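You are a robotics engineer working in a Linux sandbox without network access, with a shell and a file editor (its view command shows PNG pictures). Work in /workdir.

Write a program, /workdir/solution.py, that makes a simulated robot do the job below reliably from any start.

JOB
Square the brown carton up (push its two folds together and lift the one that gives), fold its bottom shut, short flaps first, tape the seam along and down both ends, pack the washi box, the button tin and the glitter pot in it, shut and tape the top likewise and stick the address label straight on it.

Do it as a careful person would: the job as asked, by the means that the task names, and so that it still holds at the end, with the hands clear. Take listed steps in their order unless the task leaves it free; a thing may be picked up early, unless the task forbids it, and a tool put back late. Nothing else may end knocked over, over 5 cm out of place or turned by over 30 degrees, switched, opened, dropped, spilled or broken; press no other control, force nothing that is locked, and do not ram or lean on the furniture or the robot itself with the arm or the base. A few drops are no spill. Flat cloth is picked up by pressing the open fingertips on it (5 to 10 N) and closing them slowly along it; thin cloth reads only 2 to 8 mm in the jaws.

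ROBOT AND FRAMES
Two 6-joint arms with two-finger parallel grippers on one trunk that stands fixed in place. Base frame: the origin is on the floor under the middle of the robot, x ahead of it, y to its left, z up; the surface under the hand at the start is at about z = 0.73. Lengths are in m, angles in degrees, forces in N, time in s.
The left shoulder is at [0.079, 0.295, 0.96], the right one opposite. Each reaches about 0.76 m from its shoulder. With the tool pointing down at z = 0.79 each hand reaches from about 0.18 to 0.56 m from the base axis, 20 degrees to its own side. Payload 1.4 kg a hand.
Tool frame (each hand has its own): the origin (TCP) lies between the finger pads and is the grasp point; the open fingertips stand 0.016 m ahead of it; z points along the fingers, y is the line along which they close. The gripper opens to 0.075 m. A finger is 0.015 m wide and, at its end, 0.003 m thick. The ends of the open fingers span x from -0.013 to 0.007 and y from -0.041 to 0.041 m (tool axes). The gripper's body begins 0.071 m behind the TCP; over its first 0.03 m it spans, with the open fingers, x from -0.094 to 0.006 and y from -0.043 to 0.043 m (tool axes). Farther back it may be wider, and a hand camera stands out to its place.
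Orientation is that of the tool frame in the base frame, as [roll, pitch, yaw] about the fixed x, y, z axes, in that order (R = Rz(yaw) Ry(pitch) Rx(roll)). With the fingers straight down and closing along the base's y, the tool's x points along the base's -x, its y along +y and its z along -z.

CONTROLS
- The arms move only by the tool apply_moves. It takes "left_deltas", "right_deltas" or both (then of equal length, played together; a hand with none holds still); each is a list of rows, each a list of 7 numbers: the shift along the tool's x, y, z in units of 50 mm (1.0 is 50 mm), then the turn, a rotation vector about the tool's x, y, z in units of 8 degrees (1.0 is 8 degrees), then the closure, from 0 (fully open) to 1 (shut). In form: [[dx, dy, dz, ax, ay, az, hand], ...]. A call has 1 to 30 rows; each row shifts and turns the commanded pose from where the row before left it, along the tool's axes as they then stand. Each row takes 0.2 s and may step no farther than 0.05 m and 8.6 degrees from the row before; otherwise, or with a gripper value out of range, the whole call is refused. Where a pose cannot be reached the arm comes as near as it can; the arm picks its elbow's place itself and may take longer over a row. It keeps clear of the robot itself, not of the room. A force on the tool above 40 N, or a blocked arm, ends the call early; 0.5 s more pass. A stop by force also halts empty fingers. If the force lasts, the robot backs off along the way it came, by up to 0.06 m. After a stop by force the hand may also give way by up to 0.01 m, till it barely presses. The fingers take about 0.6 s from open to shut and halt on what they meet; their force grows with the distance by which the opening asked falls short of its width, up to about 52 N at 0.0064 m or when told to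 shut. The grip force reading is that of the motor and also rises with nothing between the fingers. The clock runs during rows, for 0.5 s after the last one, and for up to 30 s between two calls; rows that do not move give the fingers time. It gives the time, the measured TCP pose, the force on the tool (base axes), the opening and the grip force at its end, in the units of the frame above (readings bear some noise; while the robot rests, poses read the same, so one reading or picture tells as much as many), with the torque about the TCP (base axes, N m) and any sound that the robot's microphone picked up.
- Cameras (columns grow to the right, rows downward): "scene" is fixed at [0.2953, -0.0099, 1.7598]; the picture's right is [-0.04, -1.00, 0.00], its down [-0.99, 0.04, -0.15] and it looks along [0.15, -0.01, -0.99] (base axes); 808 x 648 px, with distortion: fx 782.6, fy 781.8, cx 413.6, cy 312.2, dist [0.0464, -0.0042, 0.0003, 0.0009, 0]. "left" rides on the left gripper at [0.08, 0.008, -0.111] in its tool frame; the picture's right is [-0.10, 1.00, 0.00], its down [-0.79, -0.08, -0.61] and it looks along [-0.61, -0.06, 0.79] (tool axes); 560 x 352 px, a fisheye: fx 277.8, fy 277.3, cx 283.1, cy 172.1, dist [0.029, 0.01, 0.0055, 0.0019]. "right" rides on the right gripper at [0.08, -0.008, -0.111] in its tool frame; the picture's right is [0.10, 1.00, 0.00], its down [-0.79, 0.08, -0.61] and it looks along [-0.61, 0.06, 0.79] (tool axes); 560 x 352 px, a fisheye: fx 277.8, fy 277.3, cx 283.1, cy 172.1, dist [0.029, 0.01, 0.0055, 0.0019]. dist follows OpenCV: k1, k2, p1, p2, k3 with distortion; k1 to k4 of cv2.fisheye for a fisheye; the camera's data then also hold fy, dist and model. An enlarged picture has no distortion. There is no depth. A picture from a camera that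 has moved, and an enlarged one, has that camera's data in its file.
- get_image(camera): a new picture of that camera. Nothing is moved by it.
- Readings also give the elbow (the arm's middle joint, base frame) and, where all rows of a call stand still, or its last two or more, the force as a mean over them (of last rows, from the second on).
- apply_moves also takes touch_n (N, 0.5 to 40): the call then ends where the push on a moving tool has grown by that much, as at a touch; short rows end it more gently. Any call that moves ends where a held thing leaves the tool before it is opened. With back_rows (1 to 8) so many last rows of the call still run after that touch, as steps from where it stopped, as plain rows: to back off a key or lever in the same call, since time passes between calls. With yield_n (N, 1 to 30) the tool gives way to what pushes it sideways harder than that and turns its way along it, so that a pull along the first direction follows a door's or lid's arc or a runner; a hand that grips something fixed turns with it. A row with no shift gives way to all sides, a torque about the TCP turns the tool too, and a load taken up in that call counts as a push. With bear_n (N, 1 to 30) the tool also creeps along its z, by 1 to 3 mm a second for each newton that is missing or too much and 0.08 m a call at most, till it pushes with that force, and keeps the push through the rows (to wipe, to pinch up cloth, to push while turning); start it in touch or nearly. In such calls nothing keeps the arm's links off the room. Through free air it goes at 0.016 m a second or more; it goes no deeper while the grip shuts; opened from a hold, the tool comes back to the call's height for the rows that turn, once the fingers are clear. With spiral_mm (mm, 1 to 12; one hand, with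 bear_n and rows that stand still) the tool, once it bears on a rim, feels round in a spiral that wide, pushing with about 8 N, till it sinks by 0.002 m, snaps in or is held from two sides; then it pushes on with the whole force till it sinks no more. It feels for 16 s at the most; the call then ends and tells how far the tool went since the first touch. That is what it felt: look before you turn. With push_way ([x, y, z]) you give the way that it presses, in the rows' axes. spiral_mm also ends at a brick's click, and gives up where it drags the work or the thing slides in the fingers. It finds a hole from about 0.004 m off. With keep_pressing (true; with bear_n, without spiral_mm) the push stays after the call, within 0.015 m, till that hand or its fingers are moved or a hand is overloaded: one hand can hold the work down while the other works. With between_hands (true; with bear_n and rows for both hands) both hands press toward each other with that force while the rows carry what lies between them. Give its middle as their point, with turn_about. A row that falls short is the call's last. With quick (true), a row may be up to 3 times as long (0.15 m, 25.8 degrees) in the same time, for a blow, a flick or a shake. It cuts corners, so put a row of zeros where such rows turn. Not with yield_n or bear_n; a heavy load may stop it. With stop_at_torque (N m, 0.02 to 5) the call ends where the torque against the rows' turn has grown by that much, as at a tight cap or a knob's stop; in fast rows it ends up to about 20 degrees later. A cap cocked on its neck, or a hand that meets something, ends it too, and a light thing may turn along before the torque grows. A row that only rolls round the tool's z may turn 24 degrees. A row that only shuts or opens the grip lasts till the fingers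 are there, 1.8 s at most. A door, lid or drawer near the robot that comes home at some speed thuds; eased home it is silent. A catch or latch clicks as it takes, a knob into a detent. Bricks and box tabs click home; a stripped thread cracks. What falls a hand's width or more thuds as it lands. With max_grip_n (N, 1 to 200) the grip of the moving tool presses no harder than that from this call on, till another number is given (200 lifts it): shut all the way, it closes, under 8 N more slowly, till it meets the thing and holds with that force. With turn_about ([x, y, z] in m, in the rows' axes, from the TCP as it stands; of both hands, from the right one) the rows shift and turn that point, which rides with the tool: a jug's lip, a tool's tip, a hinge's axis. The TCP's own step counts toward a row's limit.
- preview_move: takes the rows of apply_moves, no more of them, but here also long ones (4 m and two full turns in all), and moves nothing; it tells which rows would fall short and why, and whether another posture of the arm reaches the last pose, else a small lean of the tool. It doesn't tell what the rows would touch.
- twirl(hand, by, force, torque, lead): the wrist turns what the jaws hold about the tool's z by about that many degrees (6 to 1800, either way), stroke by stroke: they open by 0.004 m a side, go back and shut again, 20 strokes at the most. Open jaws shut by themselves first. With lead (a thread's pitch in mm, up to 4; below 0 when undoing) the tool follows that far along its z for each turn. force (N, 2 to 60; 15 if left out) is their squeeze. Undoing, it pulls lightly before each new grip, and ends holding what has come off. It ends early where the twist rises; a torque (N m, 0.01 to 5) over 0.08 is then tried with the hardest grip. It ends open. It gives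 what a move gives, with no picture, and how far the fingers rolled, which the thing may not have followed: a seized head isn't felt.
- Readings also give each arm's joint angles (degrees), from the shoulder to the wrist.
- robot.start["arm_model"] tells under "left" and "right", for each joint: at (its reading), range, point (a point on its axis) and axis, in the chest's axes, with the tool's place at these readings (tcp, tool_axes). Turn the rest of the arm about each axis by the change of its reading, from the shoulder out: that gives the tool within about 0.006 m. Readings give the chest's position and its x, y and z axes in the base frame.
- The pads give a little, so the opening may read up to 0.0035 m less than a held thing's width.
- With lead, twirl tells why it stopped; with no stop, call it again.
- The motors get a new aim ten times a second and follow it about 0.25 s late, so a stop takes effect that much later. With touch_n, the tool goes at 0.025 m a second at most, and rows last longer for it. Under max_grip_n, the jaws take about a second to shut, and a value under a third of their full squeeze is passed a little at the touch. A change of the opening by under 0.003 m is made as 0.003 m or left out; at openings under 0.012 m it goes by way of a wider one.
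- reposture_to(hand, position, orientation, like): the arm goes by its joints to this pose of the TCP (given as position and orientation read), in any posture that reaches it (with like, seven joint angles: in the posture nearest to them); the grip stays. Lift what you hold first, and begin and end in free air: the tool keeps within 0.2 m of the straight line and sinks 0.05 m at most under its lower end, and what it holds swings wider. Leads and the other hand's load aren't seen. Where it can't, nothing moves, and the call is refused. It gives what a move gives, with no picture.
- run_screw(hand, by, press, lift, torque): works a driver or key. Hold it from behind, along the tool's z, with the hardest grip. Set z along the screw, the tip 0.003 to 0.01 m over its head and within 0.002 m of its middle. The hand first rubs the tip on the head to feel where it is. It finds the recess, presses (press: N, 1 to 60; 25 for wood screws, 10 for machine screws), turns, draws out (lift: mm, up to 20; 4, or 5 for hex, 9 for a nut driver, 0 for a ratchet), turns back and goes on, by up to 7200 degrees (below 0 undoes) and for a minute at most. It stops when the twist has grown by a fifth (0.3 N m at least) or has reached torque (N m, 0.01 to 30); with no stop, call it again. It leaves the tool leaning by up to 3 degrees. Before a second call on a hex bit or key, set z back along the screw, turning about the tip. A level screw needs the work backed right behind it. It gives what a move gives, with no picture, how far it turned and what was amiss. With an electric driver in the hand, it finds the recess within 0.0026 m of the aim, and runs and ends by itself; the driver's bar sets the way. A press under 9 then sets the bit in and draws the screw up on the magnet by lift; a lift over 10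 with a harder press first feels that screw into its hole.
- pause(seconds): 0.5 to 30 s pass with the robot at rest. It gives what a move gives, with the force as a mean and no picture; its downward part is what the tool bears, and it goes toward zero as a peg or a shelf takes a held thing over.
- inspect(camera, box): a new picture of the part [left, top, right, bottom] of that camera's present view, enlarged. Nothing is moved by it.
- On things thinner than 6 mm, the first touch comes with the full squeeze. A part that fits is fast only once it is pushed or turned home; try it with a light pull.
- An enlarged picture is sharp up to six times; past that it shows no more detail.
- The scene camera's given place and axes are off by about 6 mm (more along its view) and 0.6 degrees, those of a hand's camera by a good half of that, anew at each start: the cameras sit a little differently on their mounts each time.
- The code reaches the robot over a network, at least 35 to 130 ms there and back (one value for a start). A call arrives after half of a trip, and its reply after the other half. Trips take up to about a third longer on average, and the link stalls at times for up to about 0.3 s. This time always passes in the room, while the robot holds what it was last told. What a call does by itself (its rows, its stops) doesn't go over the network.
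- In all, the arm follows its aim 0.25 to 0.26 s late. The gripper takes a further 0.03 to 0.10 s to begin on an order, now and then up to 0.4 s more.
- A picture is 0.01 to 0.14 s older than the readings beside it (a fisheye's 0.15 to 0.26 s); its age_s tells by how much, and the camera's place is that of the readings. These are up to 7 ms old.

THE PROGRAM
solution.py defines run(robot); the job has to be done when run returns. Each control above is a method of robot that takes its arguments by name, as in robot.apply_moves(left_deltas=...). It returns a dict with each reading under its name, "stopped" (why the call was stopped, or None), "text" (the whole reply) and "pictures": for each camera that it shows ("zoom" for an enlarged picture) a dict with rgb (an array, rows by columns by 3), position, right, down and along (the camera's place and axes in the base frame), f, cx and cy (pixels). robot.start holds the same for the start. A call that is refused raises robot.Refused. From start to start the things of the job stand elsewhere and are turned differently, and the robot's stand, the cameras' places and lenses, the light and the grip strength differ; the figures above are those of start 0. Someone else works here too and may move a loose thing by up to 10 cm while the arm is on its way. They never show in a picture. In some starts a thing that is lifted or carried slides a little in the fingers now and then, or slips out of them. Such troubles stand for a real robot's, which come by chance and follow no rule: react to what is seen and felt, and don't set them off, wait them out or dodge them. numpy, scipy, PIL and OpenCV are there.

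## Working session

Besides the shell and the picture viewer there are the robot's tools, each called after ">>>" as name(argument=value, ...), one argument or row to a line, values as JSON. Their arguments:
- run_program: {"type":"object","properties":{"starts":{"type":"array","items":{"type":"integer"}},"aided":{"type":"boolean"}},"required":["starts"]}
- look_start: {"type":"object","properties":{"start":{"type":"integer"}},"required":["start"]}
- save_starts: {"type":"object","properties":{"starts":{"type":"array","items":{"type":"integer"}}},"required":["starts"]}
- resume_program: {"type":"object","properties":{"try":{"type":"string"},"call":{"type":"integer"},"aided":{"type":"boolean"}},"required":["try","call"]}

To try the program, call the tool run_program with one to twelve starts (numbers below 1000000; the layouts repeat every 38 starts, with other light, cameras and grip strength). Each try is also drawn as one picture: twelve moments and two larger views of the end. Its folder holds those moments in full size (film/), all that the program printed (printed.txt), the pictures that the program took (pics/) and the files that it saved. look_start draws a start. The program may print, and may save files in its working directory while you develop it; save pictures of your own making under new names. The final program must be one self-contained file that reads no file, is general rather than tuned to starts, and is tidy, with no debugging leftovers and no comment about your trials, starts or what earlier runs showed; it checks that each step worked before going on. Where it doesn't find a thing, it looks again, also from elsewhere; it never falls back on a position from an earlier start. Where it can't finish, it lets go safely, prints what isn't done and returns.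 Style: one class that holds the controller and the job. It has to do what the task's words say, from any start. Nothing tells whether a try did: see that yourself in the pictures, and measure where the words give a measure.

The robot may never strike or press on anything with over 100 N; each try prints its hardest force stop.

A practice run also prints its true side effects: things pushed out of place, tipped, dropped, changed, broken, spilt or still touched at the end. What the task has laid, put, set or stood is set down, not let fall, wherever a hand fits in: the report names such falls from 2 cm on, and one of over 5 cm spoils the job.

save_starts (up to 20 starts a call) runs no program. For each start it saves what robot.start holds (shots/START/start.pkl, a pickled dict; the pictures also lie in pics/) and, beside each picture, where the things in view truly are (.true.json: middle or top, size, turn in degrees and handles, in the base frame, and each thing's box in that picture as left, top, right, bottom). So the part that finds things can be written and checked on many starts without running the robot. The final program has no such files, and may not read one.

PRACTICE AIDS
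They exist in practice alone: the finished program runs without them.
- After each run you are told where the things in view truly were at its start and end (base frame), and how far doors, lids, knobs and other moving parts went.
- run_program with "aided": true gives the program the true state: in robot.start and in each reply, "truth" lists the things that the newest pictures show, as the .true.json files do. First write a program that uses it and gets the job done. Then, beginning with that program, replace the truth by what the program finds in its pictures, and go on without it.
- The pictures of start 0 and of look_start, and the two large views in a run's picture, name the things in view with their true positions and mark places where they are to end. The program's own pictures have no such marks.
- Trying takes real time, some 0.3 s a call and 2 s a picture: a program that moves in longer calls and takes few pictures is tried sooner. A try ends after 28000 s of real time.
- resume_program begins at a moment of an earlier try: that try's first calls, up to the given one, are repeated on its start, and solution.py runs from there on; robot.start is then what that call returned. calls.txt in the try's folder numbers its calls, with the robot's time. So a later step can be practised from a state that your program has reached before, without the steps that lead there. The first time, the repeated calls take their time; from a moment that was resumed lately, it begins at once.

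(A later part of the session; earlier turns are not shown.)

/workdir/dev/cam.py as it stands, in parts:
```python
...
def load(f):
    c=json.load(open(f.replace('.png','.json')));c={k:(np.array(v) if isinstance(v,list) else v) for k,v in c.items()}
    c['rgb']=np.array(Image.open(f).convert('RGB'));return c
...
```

```bash
cd /workdir; cat dev/lib1.py; cat dev/mk.sh; cat dev/dry.py; cat dev/lg
```

```text
import pickle, json
class Bot:
    def __init__(s,robot):
        s.robot=robot;s.r=robot.start;s.f=open('log.txt','w');s.n=0
        s.cmd={h:s.pose(h) for h in('left','right')}
        s.g={h:(0.0 if s.r[h+'_opening']>0.07 else 1.0) for h in s.cmd}
        s.st={};s.bias={h:(np.zeros(3),np.eye(3)) for h in s.cmd};s.truth={};s.watch=['brown carton']
        s.take(s.r)
    def log(s,*a):
        print(*a,file=s.f,flush=True)
    def take(s,r):
        if 'left_position' in r: s.r=r
        s.save()
        for t in r.get('truth',[]): s.truth[t['name']]=t
        return r
    def save(s):
        s.st[s.n]={k:v for k,v in s.r.items() if k not in('pictures','text','truth')}|{'truth':list(s.truth.values()),'cmd':dict(s.cmd),'g':dict(s.g),'bias':dict(s.bias)};pickle.dump(s.st,open('state.pkl','wb'))
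    def pose(s,h): return np.array(s.r[h+'_position'],float),rpy(s.r[h+'_orientation'])
    def rows(s,h,pts):
        p,R=s.cmd[h];out=[]
        for p1,R1,g in pts:
            out.append([float(v) for v in(*(R.T@(p1-p)/0.05),*(rotvec(R.T@R1)/8),g)]);p,R=p1,R1
        return out
    def path(s,left=None,right=None,step=0.025,ang=6,tag='',**kw):
        W={h:w for h,w in(('left',left),('right',right)) if w is not None}
        pts={h:[] for h in W};cur={h:(*s.cmd[h],s.g[h]) for h in W}
        for i in range(max(len(w) for w in W.values())):
            nxt={}
            for h,w in W.items():
                t=w[min(i,len(w)-1)]
                nxt[h]=(cur[h][0] if t[0] is None else np.array(t[0],float),cur[h][1] if len(t)<2 or t[1] is None else t[1],cur[h][2] if len(t)<3 else t[2])
                p,R,k=ease(h,*nxt[h][:2]);nxt[h]=(p,R,nxt[h][2])
                if k>2: s.log('   eased',h,k)
            n=max(1,*[int(np.ceil(max(np.linalg.norm(nxt[h][0]-cur[h][0])/step,np.linalg.norm(rotvec(cur[h][1].T@nxt[h][1]))/ang)-1e-6)) for h in W])
            for h in W:
                rv=rotvec(cur[h][1].T@nxt[h][1])
                for k in range(1,n+1):
                    pts[h].append((cur[h][0]+(nxt[h][0]-cur[h][0])*k/n,cur[h][1]@Rot.from_rotvec(rv*k/n,degrees=True).as_matrix(),nxt[h][2]))
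            cur=nxt
        for h in W:
            for p,R,g in pts[h]:
                if margin(h,p,R)<-0.5:
                    s.log('UNREACHABLE',tag,h,p,np.round(joints(h,p,R)[0]),joints(h,p,R)[1]);raise SystemExit
        for i in range(0,len(pts[h]),30):
            s.n+=1;r=s.take(s.robot.apply_moves(**{h+'_deltas':s.rows(h,pts[h][i:i+30]) for h in W},**kw))
            for h in W:
                p,R,g=pts[h][i:i+30][-1];s.cmd[h]=(p,R);s.g[h]=g
                if any(k.startswith(h+' hand out') for k in r): s.cmd[h]=s.pose(h)
            if r['stopped'] or 'bear_n' in kw or 'yield_n' in kw:
                for h in W: s.cmd[h]=s.pose(h)
                if r['stopped']: break
        s.save();s.show(tag,W)
        return r
    def go(s,left=None,right=None,**kw):
        return s.path(None if left is None else [left],None if right is None else [right],**kw)
    def swing(s,left=None,right=None,**kw):
        W={h:w for h,w in(('left',left),('right',right)) if w is not None}
        Q={h:(np.clip(joints(h,*s.cmd[h])[0],LIM[:,0]+1,LIM[:,1]-1),joints(h,np.array(w[0],float),w[1])[0]) for h,w in W.items()}
        for n in range(1,200):
            P={h:[s.cmd[h]]+[fk(h,a+(c-a)*k/n) for k in range(1,n+1)] for h,(a,c) in Q.items()}
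            if all(np.linalg.norm(u[0]-v[0])<0.04 and np.linalg.norm(rotvec(u[1].T@v[1]))<8 for p in P.values() for u,v in zip(p,p[1:])): break
        return s.path(**{h:[(*u,W[h][2] if len(W[h])>2 else s.g[h]) for u in P[h][1:]] for h in W},step=0.045,ang=8.4,**kw)
    def grip(s,h,g,**kw):
        return s.go(**{h:(None,None,g)},**kw)
    def show(s,tag='',hands=('left','right')):
        r=s.r
        for h in hands:
            p,R=s.pose(h)
            s.log(f"{s.n:3d} {r['clock']:.1f} {tag} {h[0]} ",np.round(p*1000).astype(int),'e',np.round((p-s.cmd[h][0])*1000).astype(int),np.round(rotvec(R@s.cmd[h][1].T)).astype(int),'F',np.round(r[h+'_contact_force']).astype(int),'o',r[h+'_opening'],'q',[round(v) for i,v in enumerate(r[h+'_joint angles']) if i!=2],r['stopped'] or '',*[f'{k[:16]}:{v}' for k,v in r.items() if k not in KNOWN and not k.startswith(('left_','right_','chest')) and 'allow' not in k])
    def pic(s,cam='scene'):
        s.n+=1
        return s.take(s.robot.get_image(camera=cam))['pictures'][cam]
    def zoom(s,box,cam='scene'):
        s.n+=1
        return s.take(s.robot.inspect(camera=cam,box=[int(v) for v in box]))['pictures']['zoom']
    def zoom_at(s,p,size):
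        c=SC[0];d=np.array(p)-c['position'];z=d@c['along'];u=c['cx']+c['f']*(d@c['right'])/z;v=c['cy']+c['f']*(d@c['down'])/z;w=c['f']*size/z/2
        return s.zoom([max(0,u-w),max(0,v-w*.8),min(808,u+w),min(648,v+w*.8)])
    def angles(s,tag=''):
        T=s.truth;n=lambda k:round(T.get('brown carton '+k,{}).get('now',-999))
        s.log('     ',tag,'wall',n('left wall'),'B(l,r,f,b)',[n(k+' bottom flap') for k in('left','right','front','back')],'T',[n(k+' top flap') for k in('left','right','front','back')],*[(T[k]['centre'],T[k].get('yaw'),T[k].get('tilt')) for k in s.watch if k in T])
KNOWN={'cmd','g','bias','stopped','text','clock','truth','pictures','arm_model'}
SC=[]
def begin(robot,run=None,call=0):
    b=Bot(robot);b.n=call
    if run:
        import glob
        st=pickle.load(open(glob.glob(f'/workdir/runs/{run:03d}_*/state.pkl')[0],'rb'))[call]
        if type(robot).__name__=='Fake': robot.r.update(st);b.r=dict(robot.r)
        b.g=st['g'];b.bias=st['bias'];setcmd(b,**st['cmd']);b.truth={t['name']:t for t in st['truth']}
    SC.append(pickle.load(open('/workdir/shots/22/start.pkl','rb'))['pictures']['scene'] if call else robot.start['pictures']['scene'])
    return b
ROLLER=np.array([0.231,-0.034,0])
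def grasp_R(beta,rev): return rot(Y,-beta)@(rot(Z,180) if rev else np.eye(3))@DOWN
def gun_tool(roller,s,phi,beta,rev,ug=0.03):
    f=np.radians(phi);u=-np.cos(f)*Z-np.sin(f)*s;v=-np.cos(f)*s+np.sin(f)*Z;G=np.column_stack([u,v,np.cross(u,v)])
    return roller+G@(np.array([ug,0,0])-ROLLER),G@grasp_R(beta,rev)
def look(hand,cam,target,off=25,roll=0):
    cam=np.array(cam,float);d=unit(np.array(target)-cam)
    R=frame(d,x=-Z if abs(d[2])<0.98 else -X)@rot(Z,roll)@rot(Y,off)
    return cam-R@[0.08,0.008 if hand=='left' else -0.008,-0.111],R
def zoom_hand(b,hand,p,size):
    pp,R=b.pose(hand);m=1 if hand=='left' else -1
    d=R.T@(np.array(p)-pp)-[0.08,0.008*m,-0.111]
    x,y,z=d@[-0.1*m,1,0],d@[-0.79,-0.08*m,-0.61],d@[-0.61,-0.06*m,0.79]
    r=np.hypot(x,y);t=np.arctan2(r,z);u,v=283+278*t*x/r,172+278*t*y/r;w=278*size/np.linalg.norm(d)/2
    return b.zoom([max(0,u-w),max(0,v-w*.63),min(560,u+w),min(352,v+w*.63)],hand)
def tip(p,R,g=1): return (np.array(p,float)-0.016*R[:,2],R,g)
def shift(b,h,d,**kw): return b.go(**{h:(b.cmd[h][0]+np.array(d,float),)},**kw)
def settle(b,h,p,n=3,tol=0.001,mask=(1,1,1)):
    for i in range(n):
        e=(np.array(p)-b.pose(h)[0])*mask
        if np.linalg.norm(e)<tol: break
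        shift(b,h,e,tag='settle')
def hover(b,h,gap=0.002):
    R=b.cmd[h][1]
    shift(b,h,-0.035*Z,step=0.002,touch_n=4,tag='touch')
    p=b.pose(h)[0];b.go(**{h:(p+0.003*Z,R)})
    settle(b,h,p+gap*Z,mask=(0,0,1),tol=0.0007)
def plant(b,h,lag=0.004,n=10,d=-Z,st=0.004):
    e0=None
    for i in range(n):
        shift(b,h,st*d,tag='plant')
        e=(b.cmd[h][0]-b.pose(h)[0])@d
        e0=e if e0 is None else min(e0,e+0.001)
        if i and e-e0>lag: return True
    return False
def hover(b,h,gap=0.002):
    plant(b,h)
    p=b.pose(h)[0]+0.001*Z
    shift(b,h,(p[2]+gap+0.002-b.cmd[h][0][2])*Z)
    settle(b,h,p+gap*Z,mask=(0,0,1),tol=0.0007)
def square(b,top=90):
    t=b.truth['brown carton'];c=np.array(t['centre']);c[2]=0.73;C=rot(Z,t['yaw']+90);ey=C@Y
    RL=C@rot(X,-32)@rot(Y,-10)@DOWN;RR=C@rot(X,32)@rot(Y,-5)@DOWN
    lf=c+0.11*ey;rf=c-0.27*ey
    b.go(left=tip(lf+0.02*ey+0.15*Z,RL),right=tip(rf-0.02*ey+0.15*Z,RR))
    b.go(left=tip(lf+0.02*ey+0.012*Z,RL),right=tip(rf-0.02*ey+0.012*Z,RR))
    plant(b,'left');hover(b,'right',0.006)
    shift(b,'right',ey*0.04,step=0.005)
    shift(b,'right',ey*0.04+0.003*Z,step=0.005);b.angles()
    p0=b.pose('right')[0]
    for a in(10,20,30,45,60,75,top):
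        k=np.radians(a);pre=np.interp(a,[10,30,60],[0.036,0.02,0.012])
        b.go(right=(p0+0.16*((1-np.cos(k))*ey+(np.sin(k)-0.035)*Z)+pre*ey+np.interp(a,[10,60],[0.008,-0.002])*Z,),step=0.008);b.angles()
def side_pose(h,c,yaw,phi,t,gap,g=1):
    C=rot(Z,yaw);n=C@Y*(1 if h=='right' else -1);m=C@rot(Y,phi)@X
    k=np.radians(t);R=frame(np.cos(k)*n+np.sin(k)*m,x=np.sin(k)*n-np.cos(k)*m)
    return tip(c-n*(0.117+gap),R,g)
def both(c,yaw,phi,t,gap,g=1): return {h:side_pose(h,np.array(c,float),yaw,phi,t,gap,g) for h in('left','right')}
def carton_frame(b):
    T=b.truth
    return {k:(T['brown carton '+k]['centre'],T['brown carton '+k]['axis']) for k in('left wall','right wall','back wall') if 'brown carton '+k in T}
def pitched(p,C=np.eye(3),cam=1):
    k=np.radians(p);return frame(C@[np.cos(k),0,-np.sin(k)],x=cam*C@Y)
def stand_up(b,crease,yaw,goal,hand='right',cam=-1,L=0.176):
    C=rot(Z,yaw);ex=C@X
    def held(cr,p,g=1,d=0.06): R=pitched(p,C,cam);return (cr-d*R[:,2],R,g)
    R=pitched(50,C,cam);edge=crease-0.08*ex
    p0=edge+0.03*ex+0.012*Z
    b.swing(**{hand:(p0-0.07*ex+0.04*Z,R,0)})
    b.go(**{hand:(p0-0.05*ex,R,0)});b.go(**{hand:(p0,R,0)},step=0.01);b.angles()
    b.go(**{hand:held(crease+0.005*Z,50,0.5)},step=0.008);b.angles()
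    b.go(**{hand:held(crease+0.005*Z,50,1)},max_grip_n=20);b.angles();b.pic()
    E=np.array([goal[0]-0.083,goal[1],0.73]);r=np.hypot(L,0.163);a0=np.degrees(np.arctan2(0.163,L))
    at=lambda a,dr=0:E+(r+dr)*(-np.cos(np.radians(a0+a))*X+np.sin(np.radians(a0+a))*Z)
    b.go(**{hand:held(crease+0.05*Z-0.04*ex,60)},step=0.015);b.angles()
    C=np.eye(3)
    b.go(**{hand:held(at(30),80)},step=0.015);b.angles();b.pic()
    for a in(45,60,75,90):
        b.go(**{hand:held(at(a,-0.002),80 if a<70 else 75)},step=0.015);b.angles()
    b.pic()
    b.grip(hand,0.5);b.go(**{hand:(b.cmd[hand][0]-0.05*b.cmd[hand][1][:,2],)});b.pic();b.angles()
def lean(h,phi,t,cam,yaw=0):
    C=rot(Z,yaw);n=C@Y*(1 if h=='right' else -1);m=C@rot(Y,phi)@X;k=np.radians(t)
    return frame(np.cos(k)*n+np.sin(k)*m,x=cam*(np.sin(k)*n-np.cos(k)*m))
def gun_grasp(h,yaw,beta,rev,ug=0.035):
    G=rot(Z,yaw);return np.array([h[0],h[1],0.752])+G@[ug,0,0],G@grasp_R(beta,rev)
def take_gun(b,h,yaw,beta,rev):
    p,R=gun_grasp(h,yaw,beta,rev)
    b.swing(right=(p+0.14*Z,R,0.2));b.go(right=(p+0.05*Z,R));settle(b,'right',p+0.05*Z,n=1)
    shift(b,'right',-0.05*Z,step=0.015);b.grip('right',1,max_grip_n=200)
def turn_gun(b,h,yaw,h2,yaw2):
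    take_gun(b,h,yaw,15,0)
    p,R=gun_grasp(h2,yaw2,15,0);b.go(right=(p+0.004*Z,R),step=0.015,ang=5)
    b.grip('right',0.2);shift(b,'right',0.14*Z)
def setcmd(b,**k):
    for h,w in k.items():
        b.cmd[h]=(np.array(w[0],float),w[1])
        if len(w)>2: b.g[h]=w[2]
        if type(b.robot).__name__=='Fake': b.robot.r[h+'_position']=list(w[0]);b.robot.r[h+'_orientation']=list(Rot.from_matrix(w[1]).as_euler('xyz',degrees=True))
def gun_log(b,s=Y):
    t=b.truth.get('red tape gun')
    if not t or 'handles' not in t: return b.log('no gun')
    h=np.array(t['handles'][0]);d=unit(np.array(t['centre'])-h);w=unit(np.cross(s,Z))
    w=b.pose('right')[1]@GRASP[0].T@Z;w=unit(w-d*(w@d));u=rot(w,-10.8)@d;v=np.cross(w,u)
    b.log('      gun h',h,'roller',h+0.231*u-0.034*v,'phi',round(np.degrees(np.arctan2(-u@s,-u[2]))),'side',round(np.degrees(np.arcsin(u@np.cross(Z,s))),1))
GRASP=[grasp_R(20,1)]

def biased(b,h,w): return (w[0]+b.bias[h][0],b.bias[h][1]@w[1],*w[2:])
def trim(b,h,w,n=1):
    for i in range(n):
        p,R=b.pose(h);b.bias[h]=(b.cmd[h][0]-p,b.cmd[h][1]@R.T)
        b.go(**{h:biased(b,h,w)},tag='trim')
def look_best(hand,cam,target,g=0):
    return (*max((look(hand,cam,target,off,roll) for off in(15,25,35) for roll in range(-180,180,15)),key=lambda w:margin(hand,*w)),g)
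def carton(b):
    T=b.truth;t=T['brown carton inside'];return np.array([*t['top'][:2],0.911 if t['top'][2]>0.87 else 0.831]),(t['yaw']+180)%180-90
TURNS=[rot(a,2*k) for a in(X,Y,Z,X+Y,X-Y,X+Z,X-Z,Y+Z,Y-Z) for k in(1,-1)]
def ease(h,p,R,need=3):
    t=p+0.016*R[:,2]
    for i in range(30):
        if margin(h,t-0.016*R[:,2],R)>=need: break
        R=max((Q@R for Q in TURNS),key=lambda Q:margin(h,t-0.016*Q[:,2],Q))
    return t-0.016*R[:,2],R,i*2
#!/bin/bash
cd /workdir; cat dev/kin.py dev/lib1.py - > solution.py; python3 -m py_compile solution.py
# dry run of solution.py on an ideal robot: python3 dev/dry.py [run call] (poses from state.pkl of a run if present)
import sys,pickle,glob,os
import numpy as np
from scipy.spatial.transform import Rotation as Rot
os.chdir('/workdir/tmp');sys.path.insert(0,'/workdir')
import solution as S
class Fake:
    Refused=Exception
    def __init__(s):
        s.start=pickle.load(open('/workdir/shots/22/start.pkl','rb'));s.r=dict(s.start)
    def apply_moves(s,**k):
        for h in('left','right'):
            p=np.array(s.r[h+'_position']);R=S.rpy(s.r[h+'_orientation'])
            for row in k.get(h+'_deltas',[]):
                p=p+R@np.array(row[:3])*0.05;R=R@Rot.from_rotvec(np.array(row[3:6])*8,degrees=True).as_matrix();s.r['clock']+=0.2/(len(k)>1 and 'left_deltas' in k and 'right_deltas' in k and 2 or 1)
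            s.r[h+'_position']=list(p);s.r[h+'_orientation']=list(Rot.from_matrix(R).as_euler('xyz',degrees=True))
            s.r[h+'_joint angles']=list(np.insert(S.joints(h,p,R)[0],2,0))
        s.r['stopped']=None;s.r['clock']+=0.6;return dict(s.r)
    def get_image(s,camera): return dict(s.r)
    def pause(s,**k): return dict(s.r)
    def inspect(s,**k): return dict(s.r,pictures={'zoom':None})
try: S.run(Fake());print('dry ok')
except SystemExit: print(open('log.txt').read().splitlines()[-1])
#!/bin/bash
cd /workdir; d=$(ls -d runs/* | sort -V | tail -1); echo $d; f=$(find $d -name log.txt); cut -c1-${2:-260} $f | tail -${1:-60}
```

View /workdir/start0/pics/000_scene.png

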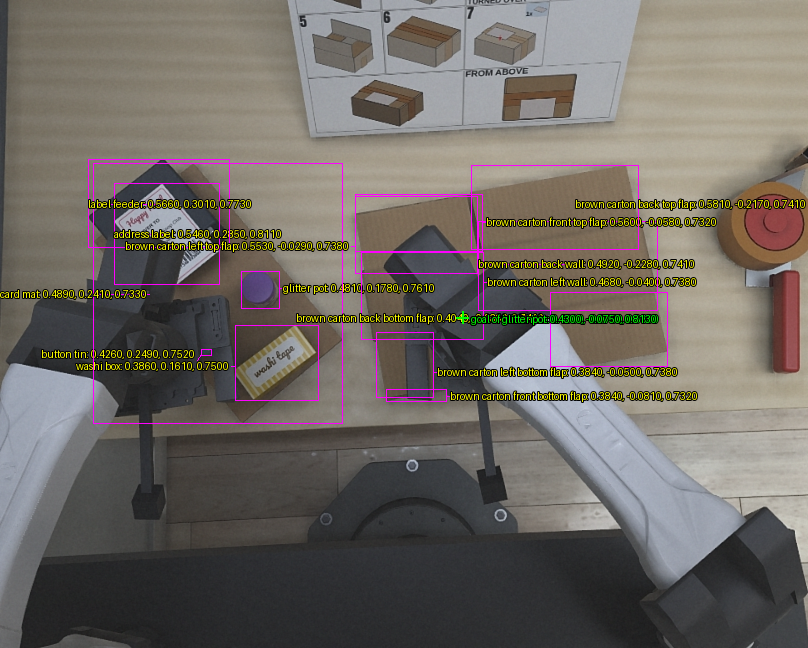

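```bash
cd /workdir; cat dev/geo.py; cat dev/cam.py; cat dev/lay.py; cat dev/mont.py; ls runs/037_start22 runs/037_start22/*/ | head -60; python3 -c "
import json
for t in json.load(open('shots/22/pics/000_scene.true.json')): print(t)" | cut -c1-330; nproc
```

```text
exec(open('/workdir/dev/kin.py').read());exec(open('/workdir/dev/lib1.py').read())
def seg(a,b,r,n=8): return [(a+(b-a)*k/n,r) for k in range(n+1)]
def hand_pts(p,R,g=1):
    w=0.0375*(1-g);S=[]
    for m in(1,-1):
        t=np.array([0,m*(w+0.002),0.012])
        S+=seg(t,np.array([0,m*(w+0.012),-0.06]),0.008,4)+seg(t,np.array([-0.086,m*(w+0.012),-0.064]),0.008,6)
        S+=seg(np.array([-0.008,m*0.03,-0.085]),np.array([-0.08,m*0.03,-0.085]),0.016,3)
    S+=seg(np.array([-0.044,0,-0.1]),np.array([-0.044,0,-0.166]),0.04,2)+seg(np.array([0,0,-0.125]),np.array([0.07,0,-0.12]),0.008,4)+[(np.array([0.088,0,-0.12]),0.02)]
    return [(p+R@c,r) for c,r in S]
def arm_pts(h,p,R,g=1):
    q=np.radians(joints(h,p,R)[0]);m=1 if h=='right' else -1;A=rot(Z,np.degrees(m*q[0]));S=np.array([0.06,-0.3*m,0.96])
    j2=S+A@[0.02,0,0];el=j2+A@[0.264*np.sin(q[1]),0,0.264*np.cos(q[1])];e=q[1]+q[2]-0.24018
    j4=el+A@[0.25224*np.sin(e),0,0.25224*np.cos(e)];j5=p-0.1664*R[:,2]-0.044*R[:,0]
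    return seg(j2,el,0.045)+seg(el,j4,0.042)+seg(j4,j5,0.042,2)+hand_pts(p,R,g)
def gun_pts(p,R,beta=20,rev=1,ug=0.035):
    G=R@grasp_R(beta,rev).T;o=p-G@[ug,0,0]
    S=seg(np.array([-0.05,0,0]),np.array([0.06,0,0]),0.02,5)+[(np.array([0.126+0.03*np.cos(k),0.027+0.03*np.sin(k),0]),0.03) for k in np.arange(8)*np.pi/4]+seg(np.array([0.17,0,0]),ROLLER,0.024,3)
    return [(o+G@c,r) for c,r in S]
def gap(A,B):
    a=np.array([c for c,r in A]);b=np.array([c for c,r in B])
    return (np.linalg.norm(a[:,None]-b[None],axis=2)-np.array([r for c,r in A])[:,None]-np.array([r for c,r in B])[None]).min()
import json,numpy as np,cv2
from PIL import Image
def load(f):
    c=json.load(open(f.replace('.png','.json')));c={k:(np.array(v) if isinstance(v,list) else v) for k,v in c.items()}
    c['rgb']=np.array(Image.open(f).convert('RGB'));return c
def project(c,P):
    d=np.asarray(P,float)-c['position'];x,y,z=d@c['right'],d@c['down'],d@c['along']
    k=c.get('dist')
    if c.get('model')=='fisheye':
        r=np.hypot(x,y)+1e-12;t=np.arctan2(r,z);s=t*(1+k[0]*t**2+k[1]*t**4+k[2]*t**6+k[3]*t**8)/r;a,b=x*s,y*s
    else:
        a,b=x/z,y/z
        if k is not None:
            r=a*a+b*b;s=1+k[0]*r+k[1]*r*r+k[4]*r**3
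            a,b=a*s+2*k[2]*a*b+k[3]*(r+2*a*a),b*s+k[2]*(r+2*b*b)+2*k[3]*a*b
    return np.stack([c['cx']+c['f']*a,c['cy']+c.get('fy',c['f'])*b],-1)
def ortho(c,o,u,v,ur,vr,res):
    U,V=np.meshgrid(np.arange(ur[0],ur[1],res),np.arange(vr[1],vr[0],-res))
    m=project(c,np.array(o)+U[...,None]*np.array(u)+V[...,None]*np.array(v)).astype(np.float32)
    return cv2.remap(c['rgb'],m[...,0],m[...,1],cv2.INTER_LINEAR)
def grid(im,ur,vr,res,g=0.02):
    im=im.copy()
    for u in np.arange(np.ceil(ur[0]/g)*g,ur[1],g):
        x=int(round((u-ur[0])/res));im[:,x]=im[:,x]//2+[0,120,120];cv2.putText(im,f'{u*1000:.0f}',(x+1,10),0,0.35,(0,0,255))
    for v in np.arange(np.ceil(vr[0]/g)*g+1e-6,vr[1],g):
        y=min(im.shape[0]-1,int(round((vr[1]-v)/res)));im[y]=im[y]//2+[0,120,120];cv2.putText(im,f'{v*1000:.0f}',(0,y-1),0,0.35,(0,0,255))
    return im
import json,glob,numpy as np,cv2,pickle,sys
sys.path.insert(0,'/workdir/dev')
from cam import *
ims=[]
for s in range(38):
    c=load(f'/workdir/shots/{s}/pics/000_scene.png')
    T={}
    for k in('scene','left','right'):
        for t in json.load(open(f'/workdir/shots/{s}/pics/000_{k}.true.json'))['things']: T[t['name']]=t
    res=0.005
    im=ortho(c,[0,0,0.745],[0,-1,0],[1,0,0],(-0.45,0.8),(0.15,0.85),res)
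    im=np.clip(im*(140/np.median(im[im.sum(2)>0])),0,255).astype(np.uint8)
    px=lambda p:(int((-p[1]+0.45)/res),int((0.85-p[0])/res))
    def rect(c,yaw,u,v,col):
        a=np.radians(yaw);e=np.array([np.cos(a),np.sin(a)]);f=np.array([-e[1],e[0]])
        cv2.polylines(im,[np.array([px(np.array(c[:2])+e*i+f*j) for i,j in((u[0],v[0]),(u[1],v[0]),(u[1],v[1]),(u[0],v[1]))])],True,col)
    for n,t in T.items():
        if n=='brown carton': rect(t['centre'],t['yaw'],(-0.11,0.27),(-0.128,0.128),(0,255,0))
        elif n in('washi box','button tin','glitter pot','label feeder','red tape gun'): rect(t['centre'],t['yaw'],(-t['size'][0]/2,t['size'][0]/2),(-t['size'][1]/2,t['size'][1]/2),(0,0,255))
    cv2.putText(im,str(s),(2,12),0,0.45,(255,255,0));ims.append(im)
ims+=[ims[0]*0]*4
Image.fromarray(np.vstack([np.hstack(ims[i:i+6]) for i in range(0,42,6)])).save('/workdir/tmp/m.png')
import sys,glob,os
from PIL import Image, ImageDraw
# usage: mont.py run pattern [cols] [width]
def last(): return sorted(glob.glob('/workdir/runs/*'),key=lambda p:int(os.path.basename(p).split('_')[0]))[-1]
run=sys.argv[1]
run=last() if run=='L' else glob.glob(f'/workdir/runs/{int(run):03d}_*')[0]
fs=[]
for p in sys.argv[2].split(','): fs+=sorted(glob.glob(f'{run}/{p}'))
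cols=int(sys.argv[3]) if len(sys.argv)>3 else 2
w=int(sys.argv[4]) if len(sys.argv)>4 else 700
if len(sys.argv)>5: fs=eval('fs['+sys.argv[5]+']')
ims=[Image.open(f).convert('RGB') for f in fs]
ims=[i.resize((w,int(i.height*w/i.width)),Image.LANCZOS) for i in ims]
rows=[ims[i:i+cols] for i in range(0,len(ims),cols)]
H=sum(max(i.height for i in r) for r in rows)
W=Image.new('RGB',(w*cols,H));y=0;k=0
for r in rows:
    for j,i in enumerate(r):
        W.paste(i,(j*w,y));ImageDraw.Draw(W).text((j*w+3,y+3),os.path.basename(fs[k]),fill=(255,255,0));k+=1
    y+=max(i.height for i in r)
W.save('/workdir/tmp/m.png');print(run,len(fs),W.size)
runs/037_start22:
calls.txt
film
film.png
log.txt
pics
printed.txt
solution.py
state.pkl

runs/037_start22/film/:
00_228s.png
01_228s.png
02_242s.png
03_242s.png
04_255s.png
05_255s.png
06_269s.png
07_269s.png
08_284s.png
09_284s.png
10_292s.png
11_292s.png

runs/037_start22/pics/:
213_zoom.json
213_zoom.png
227_zoom.json
227_zoom.png
231_zoom.json
231_zoom.png
238_zoom.json
238_zoom.png
242_zoom.json
242_zoom.png
time_s
things
2
```

```bash
cd /workdir; for r in 017 020 022 026 030 032 033 037; do echo "=== $r"; sed -n '/^def run/,$p' runs/${r}_*/solution.py; done
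```

```text
=== 017
def run(robot):
    b=begin(robot)
    RR=b.cmd['right'][1];p90=np.array([0.487,-0.19,0.905])
    shift(b,'left',[0,0.03,0.03]);shift(b,'left',[0,0.12,0.2])
    def at(a,r=0): k=np.radians(a);return p90+[0,-(0.16+r)*np.cos(k),(0.16+r)*np.sin(k)-0.16]
    for top,wait in((115,0),(115,10),(135,0),(155,0)):
        b.path(right=[(at(a,-0.003),) for a in range(100,top+1,5)],step=0.01);b.angles()
        if wait: robot.pause(seconds=wait)
        for a in range(top-15,74,-10):
            b.go(right=(at(a,-0.003),),step=0.01);b.angles()
    b.go(right=(at(50,0.03),));b.pic();b.angles()
=== 020
def run(robot):
    b=begin(robot)
    stand_up(b,np.array([0.446,-0.135,0.889]),-1,[0.44,-0.17])
=== 022
def run(robot):
    b=begin(robot);b.watch=['brown carton back wall']
    shift(b,'right',0.02*Z)
    c=np.array([0.42,-0.108,0.907])
    R={'right':rot(X,25)@rot(Y,-15)@DOWN,'left':rot(X,-30)@rot(Y,-15)@DOWN}
    def at(h,a,r=0.06):
        k=np.radians(a);n=Y if h=='right' else -Y
        return tip(c-0.111*n+r*(np.sin(k)*n+np.cos(k)*Z),R[h])
    def arc(A,**kw): b.path(**{h:[at(h,a) for a in A] for h in R},**kw);b.angles()
    b.swing(**{h:at(h,-25,0.12) for h in R})
    arc([-35])
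    for top in(45,85,115,140):
        arc(list(range(-20,top+1,15))+[top],step=0.012)
        if top>100: b.pic()
        arc(range(top,-21,-15),step=0.02)
    b.pic()
=== 026
def run(robot):
    b=begin(robot);b.watch=['brown carton back wall']
    c=np.array([0.441,-0.11,0.908])
    b.go(left=(b.cmd['left'][0]+[0,0.04,0.1],),right=(b.cmd['right'][0]+[0,-0.0,0.08],))
    R={'right':lean('right',82,48,1),'left':rot(X,-30)@rot(Y,-3)@DOWN}
    def at(h,a,r=0.06,y=0):
        k=np.radians(a);n=X if h=='left' else -X
        return tip(c-0.082*n+r*(np.sin(k)*n+np.cos(k)*Z)+y*Y,R[h])
    L=lambda u,v:tip(c+[-0.082+u,0.06,v],R['left'])
    bar=c+[0.035,0.052,0]
    b.swing(left=L(-0.05,0.13),right=tip(bar+0.14*Z,R['right']));b.angles()
    b.go(left=L(-0.04,0.075),right=tip(bar-0.02*Z,R['right']),step=0.015);b.angles()
    for u,v in((-0.02,0.058),(-0.005,0.05),(0.015,0.042),(0.035,0.032)):
        b.go(left=L(u,v),step=0.008);b.angles()
    b.pic()
    b.go(right=tip(bar+[0.01,-0.03,0.12],R['right']));b.angles()
    b.path(left=[L(0.045,0.015),L(0.05,-0.012)],step=0.012);b.angles()
    R['right']=lean('right',75,50,1)
    b.go(right=at('right',-20,0.12,-0.03));b.go(right=at('right',-30,0.07,-0.03));b.angles()
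    b.path(right=[at('right',a,0.06,-0.03) for a in(-15,0,15,30,45,60,75,90,98)],step=0.012);b.angles();b.pic()
    b.go(left=(b.cmd['left'][0]+0.1*Z,),right=(b.cmd['right'][0]+0.1*Z,));b.angles()
    b.pic()
=== 030
def run(robot):
    b=begin(robot);b.watch=['brown carton back wall','brown carton right wall']
    c=np.array([0.446,-0.11,0.908])
    R={'right':lean('right',82,48,1),'left':rot(X,-30)@rot(Y,-3)@DOWN}
    L=lambda u,v,y=0.06:tip(c+[-0.087+u,y,v],R['left'])
    bar=c+[0.03,0.052,0]
    setcmd(b,left=L(0.035,0.032),right=tip(bar-0.02*Z,R['right']))
    b.go(right=tip(bar+[0.01,-0.04,0.12],R['right']));b.angles()
    F=lambda u,v,p=22,y=0.025:tip(c+[0.082-u,y,v],rot(X,30)@rot(Y,-p)@DOWN)
    b.swing(right=F(0.0,0.14,30,-0.02))
    b.path(right=[F(-0.035,0.11,28),F(-0.035,0.06)]);b.angles()
    b.path(right=[F(-0.01,0.06),F(0.02,0.055),F(0.045,0.04,15)],step=0.012);b.angles();b.pic()
    b.path(left=[L(0.05,0.025),L(0.058,0.0),L(0.058,-0.025)],right=[F(0.055,0.02,12),F(0.06,0,10),F(0.06,-0.025,10)],step=0.012);b.angles();b.pic()
    b.go(left=(b.cmd['left'][0]+[-0.02,0,0.11],),right=F(0.03,0.1,20));b.angles()
    b.go(right=(b.cmd['right'][0]+[-0.05,-0.2,0.0],))
    b.log(carton_frame(b));b.pic()
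    turn_gun(b,[0.456,-0.455],-21,[0.42,-0.6],35)
    b.pic();b.log(b.truth.get('red tape gun'));b.log(carton_frame(b))
=== 032
def run(robot):
    b=begin(robot,None,122);b.watch=['brown carton back wall','brown carton right wall']
    c=np.array([0.452,-0.114,0.911]);yaw=-6;C=rot(Z,yaw);s=C@Y
    G=lambda a,v,phi:biased(b,'right',gun_tool(c+a*s+v*Z,s,phi,20,1,0.035))
    setcmd(b,left=tip(c-0.012*Z,lean('left',72,45,-1,yaw),0),right=(*G(-0.2,-0.04,0),1))
    c=np.array([0.47,-0.122,0.911])
    RL=lean('left',91,42,-1,yaw)
    b.go(left=tip(c+[-0.01,0.01,0.05],lean('left',80,42,-1,yaw),0));b.angles()
    b.go(left=tip(c+[0.003,0.01,0.04],RL,0));b.angles()
    b.go(left=tip(c+[0,0.01,-0.012],RL,0),step=0.01);b.angles();b.pic();b.pic('left')
    trim(b,'right',gun_tool(c-0.15*s-0.055*Z,s,-8,20,1,0.035),2);b.pic();gun_log(b,s)
    b.go(right=G(-0.10,-0.055,-8),step=0.01);b.zoom_at(c-0.11*s,0.2);gun_log(b,s);b.angles()
    b.go(right=G(-0.10,0,-5),step=0.01);b.zoom_at(c-0.11*s,0.2);gun_log(b,s);b.angles()
    b.path(right=[G(-0.10,0.012,0),G(-0.08,0.008,5)],step=0.01);b.zoom_at(c-0.11*s,0.2);gun_log(b,s);b.angles()
    b.go(right=G(-0.05,0.004,5),step=0.01);b.zoom_at(c-0.11*s,0.2);gun_log(b,s);b.angles();b.pic('left')
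=== 033
def run(robot):
    b=begin(robot,32,139);b.watch=['brown carton right wall']
    c=np.array([0.474,-0.117,0.911]);yaw=-5;C=rot(Z,yaw);s=C@Y
    G=lambda a,v,phi:biased(b,'right',gun_tool(c+a*s+v*Z,s,phi,20,1,0.035))
    def see(): b.zoom_at(c-0.11*s,0.2);gun_log(b,s);b.angles()
    b.go(right=G(-0.06,0.045,5));b.pic('left')
    b.go(right=G(-0.16,0.04,-5));see()
    b.go(right=G(-0.15,-0.055,-8))
    b.go(right=G(-0.075,-0.055,-8),step=0.01);see()
    b.go(right=G(-0.075,-0.02,-8),step=0.005);see()
    b.go(right=G(-0.16,-0.02,-8),step=0.01);see();b.pic()
=== 037
def run(robot):
    b=begin(robot,36,167);b.watch=[]
    c=np.array([0.472,-0.147,0.911]);yaw=-4;s=rot(Z,yaw)@Y
    G=lambda a,v,phi,x=-0.05,tw=0:biased(b,'right',gun_tool(c+a*s+v*Z+(x-0.012)*X,rot(Z,tw)@s,phi,20,1,0.035))
    def see(a=0.0): b.zoom_at(c+a*s,0.36);gun_log(b,s);b.log('      c',*carton(b))
    b.path(right=[G(0.16,0.05,20,0,20),G(-0.09,0.05,5)])
    b.go(right=G(-0.09,-0.012,5),step=0.01);b.go(right=G(-0.06,-0.012,5),step=0.01)
    b.path(right=[G(-0.06,0.025,5),G(-0.04,0.025,5),G(-0.04,-0.012,5)],step=0.012);b.go(right=G(-0.01,-0.012,5),step=0.01)
    b.path(right=[G(-0.01,0.025,5),G(0.035,0.025,5),G(0.035,-0.012,5)],step=0.012);b.go(right=G(0.06,-0.012,5),step=0.01)
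    for p in(-15,-30,-40,-50): b.go(right=G(0.06,-0.005,p),ang=4)
    see()
    b.go(right=G(0.075,0.03,-50),step=0.01);b.go(right=G(0.09,0.06,-40),step=0.01);b.go(right=G(0.13,0.1,20,-0.03,15));see()
    b.go(right=G(-0.05,0.04,50,0,5));b.go(right=G(-0.05,-0.015,50,0,5),step=0.01);b.go(right=G(-0.015,-0.015,50,0,5),step=0.01)
    b.go(right=G(-0.015,-0.02,75,0,10));b.go(right=G(0.02,-0.02,75,0,10),step=0.01);see()
    b.go(right=G(0.02,0.045,75,0,10),step=0.01);b.go(right=G(0.02,0.075,60,0,10),step=0.01);b.go(right=G(0.02,0.11,60,0,15),step=0.01);see()
```

```bash
cd /workdir; python3 -c "
import json
for t in json.load(open('shots/22/pics/000_scene.true.json'))['things']: print(t)" | cut -c1-300; cut -c1-200 runs/030_start22/log.txt | head -40
```

```text
{'name': 'brown carton', 'centre': [0.484, -0.094, 0.732], 'size': [0.22, 0.096, 0.004], 'yaw': -91.0, 'tilt': 0, 'foot_top_z': [0.73, 0.733], 'box': [314, 315, 436, 448]}
{'name': 'washi box', 'centre': [0.57, 0.227, 0.75], 'size': [0.1, 0.046, 0.028], 'yaw': -108.0, 'tilt': 0, 'foot_top_z': [0.736, 0.764], 'box': [174, 169, 260, 254]}
{'name': 'brown carton inside', 'top': [0.442, -0.094, 0.813], 'size': [0.208, 0.148], 'yaw': -91.0}
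{'name': 'button tin', 'centre': [0.664, 0.248, 0.752], 'size': [0.052, 0.052, 0.032], 'yaw': -95.0, 'tilt': 0, 'foot_top_z': [0.736, 0.768], 'box': [218, 119, 264, 167]}
{'name': 'glitter pot', 'centre': [0.641, 0.162, 0.761], 'size': [0.042, 0.042, 0.05], 'yaw': -105.0, 'tilt': 0, 'foot_top_z': [0.736, 0.786], 'box': [271, 159, 310, 206]}
{'name': 'address label', 'centre': [0.765, 0.175, 0.811], 'size': [0.076, 0.114, 0.0], 'yaw': -105.0, 'tilt': 0, 'foot_top_z': [0.81, 0.812], 'box': [271, 30, 381, 127]}
{'name': 'brown carton left bottom flap', 'centre': [0.4, -0.063, 0.738], 'handles': [[0.367, -0.088, 0.739]], 'moves': 'turns', 'axis': [-0.01, -1.0, 0.03], 'pivot': [0.44, -0.063, 0.738], 'now': 0.0, 'shut_open': [90.0, 0.0], 'box': [297, 382, 435, 508]}
{'name': 'brown carton front bottom flap', 'centre': [0.395, -0.093, 0.732], 'handles': [[0.364, -0.057, 0.732]], 'moves': 'turns', 'axis': [0.01, 1.0, 0.0], 'pivot': [0.436, -0.093, 0.732], 'now': 0.0, 'shut_open': [90.0, 0.0], 'box': [336, 447, 448, 538]}
{'name': 'brown carton back bottom flap', 'centre': [0.393, -0.253, 0.741], 'handles': [[0.361, -0.288, 0.741]], 'moves': 'turns', 'axis': [-0.01, -1.0, 0.0], 'pivot': [0.434, -0.253, 0.741], 'now': 0.0, 'shut_open': [90.0, 0.0], 'box': [405, 449, 614, 612]}
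{'name': 'brown carton left wall', 'centre': [0.485, -0.064, 0.738], 'moves': 'turns', 'axis': [-1.0, 0.01, 0.0], 'pivot': [0.484, -0.144, 0.739], 'now': 2.0, 'shut_open': [90.0, 0.0], 'box': [315, 316, 472, 445]}
{'name': 'brown carton back wall', 'centre': [0.482, -0.254, 0.741], 'moves': 'turns', 'axis': [-1.0, 0.01, 0.0], 'pivot': [0.481, -0.364, 0.739], 'now': 178.0, 'shut_open': [90.0, 0.0], 'box': [435, 373, 653, 545]}
{'name': 'brown carton left top flap', 'centre': [0.57, -0.065, 0.738], 'handles': [[0.602, -0.065, 0.738]], 'moves': 'turns', 'axis': [0.01, 1.0, -0.03], 'pivot': [0.529, -0.065, 0.738], 'now': 0.0, 'shut_open': [90.0, 0.0], 'box': [356, 263, 501, 375]}
{'name': 'brown carton front top flap', 'centre': [0.573, -0.095, 0.732], 'handles': [[0.605, -0.096, 0.732]], 'moves': 'turns', 'axis': [-0.01, -1.0, 0.0], 'pivot': [0.532, -0.095, 0.732], 'now': 0.0, 'shut_open': [90.0, 0.0], 'box': [389, 261, 506, 375]}
{'name': 'brown carton back top flap', 'centre': [0.571, -0.255, 0.741], 'handles': [[0.603, -0.255, 0.741]], 'moves': 'turns', 'axis': [0.01, 1.0, 0.0], 'pivot': [0.53, -0.255, 0.741], 'now': 0.0, 'shut_open': [90.0, 0.0], 'box': [477, 316, 678, 463]}
  1 151.0  r  [ 487 -105 1041] e [2 4 1] [ 0 -1  0] F [-4  0 -2] o 0.0 q [7, 28, 73, 64, 49, 99] 
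       wall 90 B(l,r,f,b) [86, 87, 42, 1] T [0, -999, -2, 4] ([0.53, -0.113, 0.859], None, None) ([0.45, -0.226, 0.859], None, None)
  2 154.0  r  [ 515 -132 1060] e [-5  5  0] [2 2 0] F [7 1 3] o 0.0 q [11, 26, 63, 55, 69, 27] 
  3 156.1  r  [556 -89 984] e [-1  4  3] [1 0 0] F [-8 -1 -4] o 0.0 q [15, 44, 50, 55, 69, 26] 
       wall 90 B(l,r,f,b) [86, 87, 42, 1] T [0, -999, -2, 4] ([0.53, -0.113, 0.859], None, None) ([0.45, -0.226, 0.859], None, None)
  4 158.6  r  [497 -91 974] e [18  1 12] [ 0 -6 -1] F [ 2 -2  4] o 0.0 q [16, 29, 76, 45, 68, 26] 
       wall 90 B(l,r,f,b) [86, 87, 44, 24] T [0, -999, 1, 0] ([0.518, -0.117, 0.859], None, None) ([0.43, -0.225, 0.859], None, None)
  6 160.9  l  [388 -48 922] e [-28  -6  25] [-5  7 -2] F [-6  7 22] o 0.0 q [34, 39, 73, 50, 59, 39] 
  6 160.9  r  [500 -79 923] e [34 13 26] [  4 -10  -1] F [ 5 -1  9] o 0.0 q [16, 32, 84, 32, 64, 25] 
       wall 90 B(l,r,f,b) [90, 90, 90, 84] T [0, -999, -7, 8] ([0.529, -0.118, 0.858], None, None) ([0.442, -0.226, 0.858], None, None)
  8 162.8  l  [ 392  -44 1006] e [-4 -2 -1] [-1  0 -1] F [ 1 -1 -2] o 0.0 q [35, 36, 57, 65, 66, 39] 
  8 162.8  r  [ 493  -88 1023] e [0 5 2] [ 1 -1  2] F [ 0 -1 -3] o 0.0 q [16, 30, 64, 56, 68, 26] 
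       wall 90 B(l,r,f,b) [87, 87, 45, 44] T [0, -999, -1, 8] ([0.533, -0.123, 0.859], None, None) ([0.44, -0.225, 0.859], None, None)
  9 165.1  r  [ 444 -292 1021] e [1 0 0] [0 0 0] F [-1  0 -3] o 0.0 q [-12, 19, 78, 67, 58, -1] 
{'left wall': ([0.464, -0.003, 0.859], [0.0, 0.0, 1.0]), 'right wall': ([0.44, -0.225, 0.859], [0.0, 0.0, 1.0]), 'back wall': ([0.533, -0.123, 0.859], [0.0, 0.0, 1.0])}
 11 167.2  r  [ 489 -461  893] e [0 7 1] [1 0 2] F [-4  2  0] o 0.0598 q [-21, 40, 69, 56, 89, -1] 
 12 168.6  r  [ 488 -460  802] e [-1  8  0] [1 1 1] F [0 0 2] o 0.0598 q [-21, 46, 80, 40, 89, -1] 
 13 169.4 settle r  [ 492 -468  801] e [ 3  7 -1] [1 0 1] F [-5  2  0] o 0.0598 q [-22, 47, 79, 39, 89, -1] 
 14 170.8  r  [ 490 -468  754] e [1 8 2] [1 1 1] F [0 1 3] o 0.0598 q [-22, 52, 82, 32, 89, -1] 
 15 171.9  r  [ 491 -469  752] e [2 6 1] [1 0 1] F [-2  1  5] o 0.0218 q [-22, 52, 82, 32, 89, -1] 
 16 174.9  r  [ 448 -580  754] e [-1  0 -2] [-1  1 -1] F [-3  2 -2] o 0.0218 q [-35, 58, 70, 48, 78, -69] 
 17 176.7  r  [ 447 -580  754] e [-1  0 -2] [-1  2  0] F [ 2 -1  0] o 0.0598 q [-35, 58, 70, 48, 78, -70] 
 18 178.5  r  [ 456 -581  891] e [ 7 -1 -5] [0 0 0] F [-1  1 -1] o 0.0598 q [-35, 51, 51, 73, 76, -70] 
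{'name': 'red tape gun', 'centre': [0.485, -0.531, 0.759], 'size': [0.307, 0.125, 0.058], 'yaw': 36.0, 'tilt': 0, 'foot_top_z': [0.73, 0.788], 'handles': [[0.419, -0.6, 0.759]]}
{'left wall': ([0.464, -0.003, 0.859], [0.0, 0.0, 1.0]), 'right wall': ([0.44, -0.225, 0.859], [0.0, 0.0, 1.0]), 'back wall': ([0.533, -0.123, 0.859], [0.0, 0.0, 1.0])}
```

```bash
cd /workdir; python3 dev/lay.py
```

```text
(no output)
```

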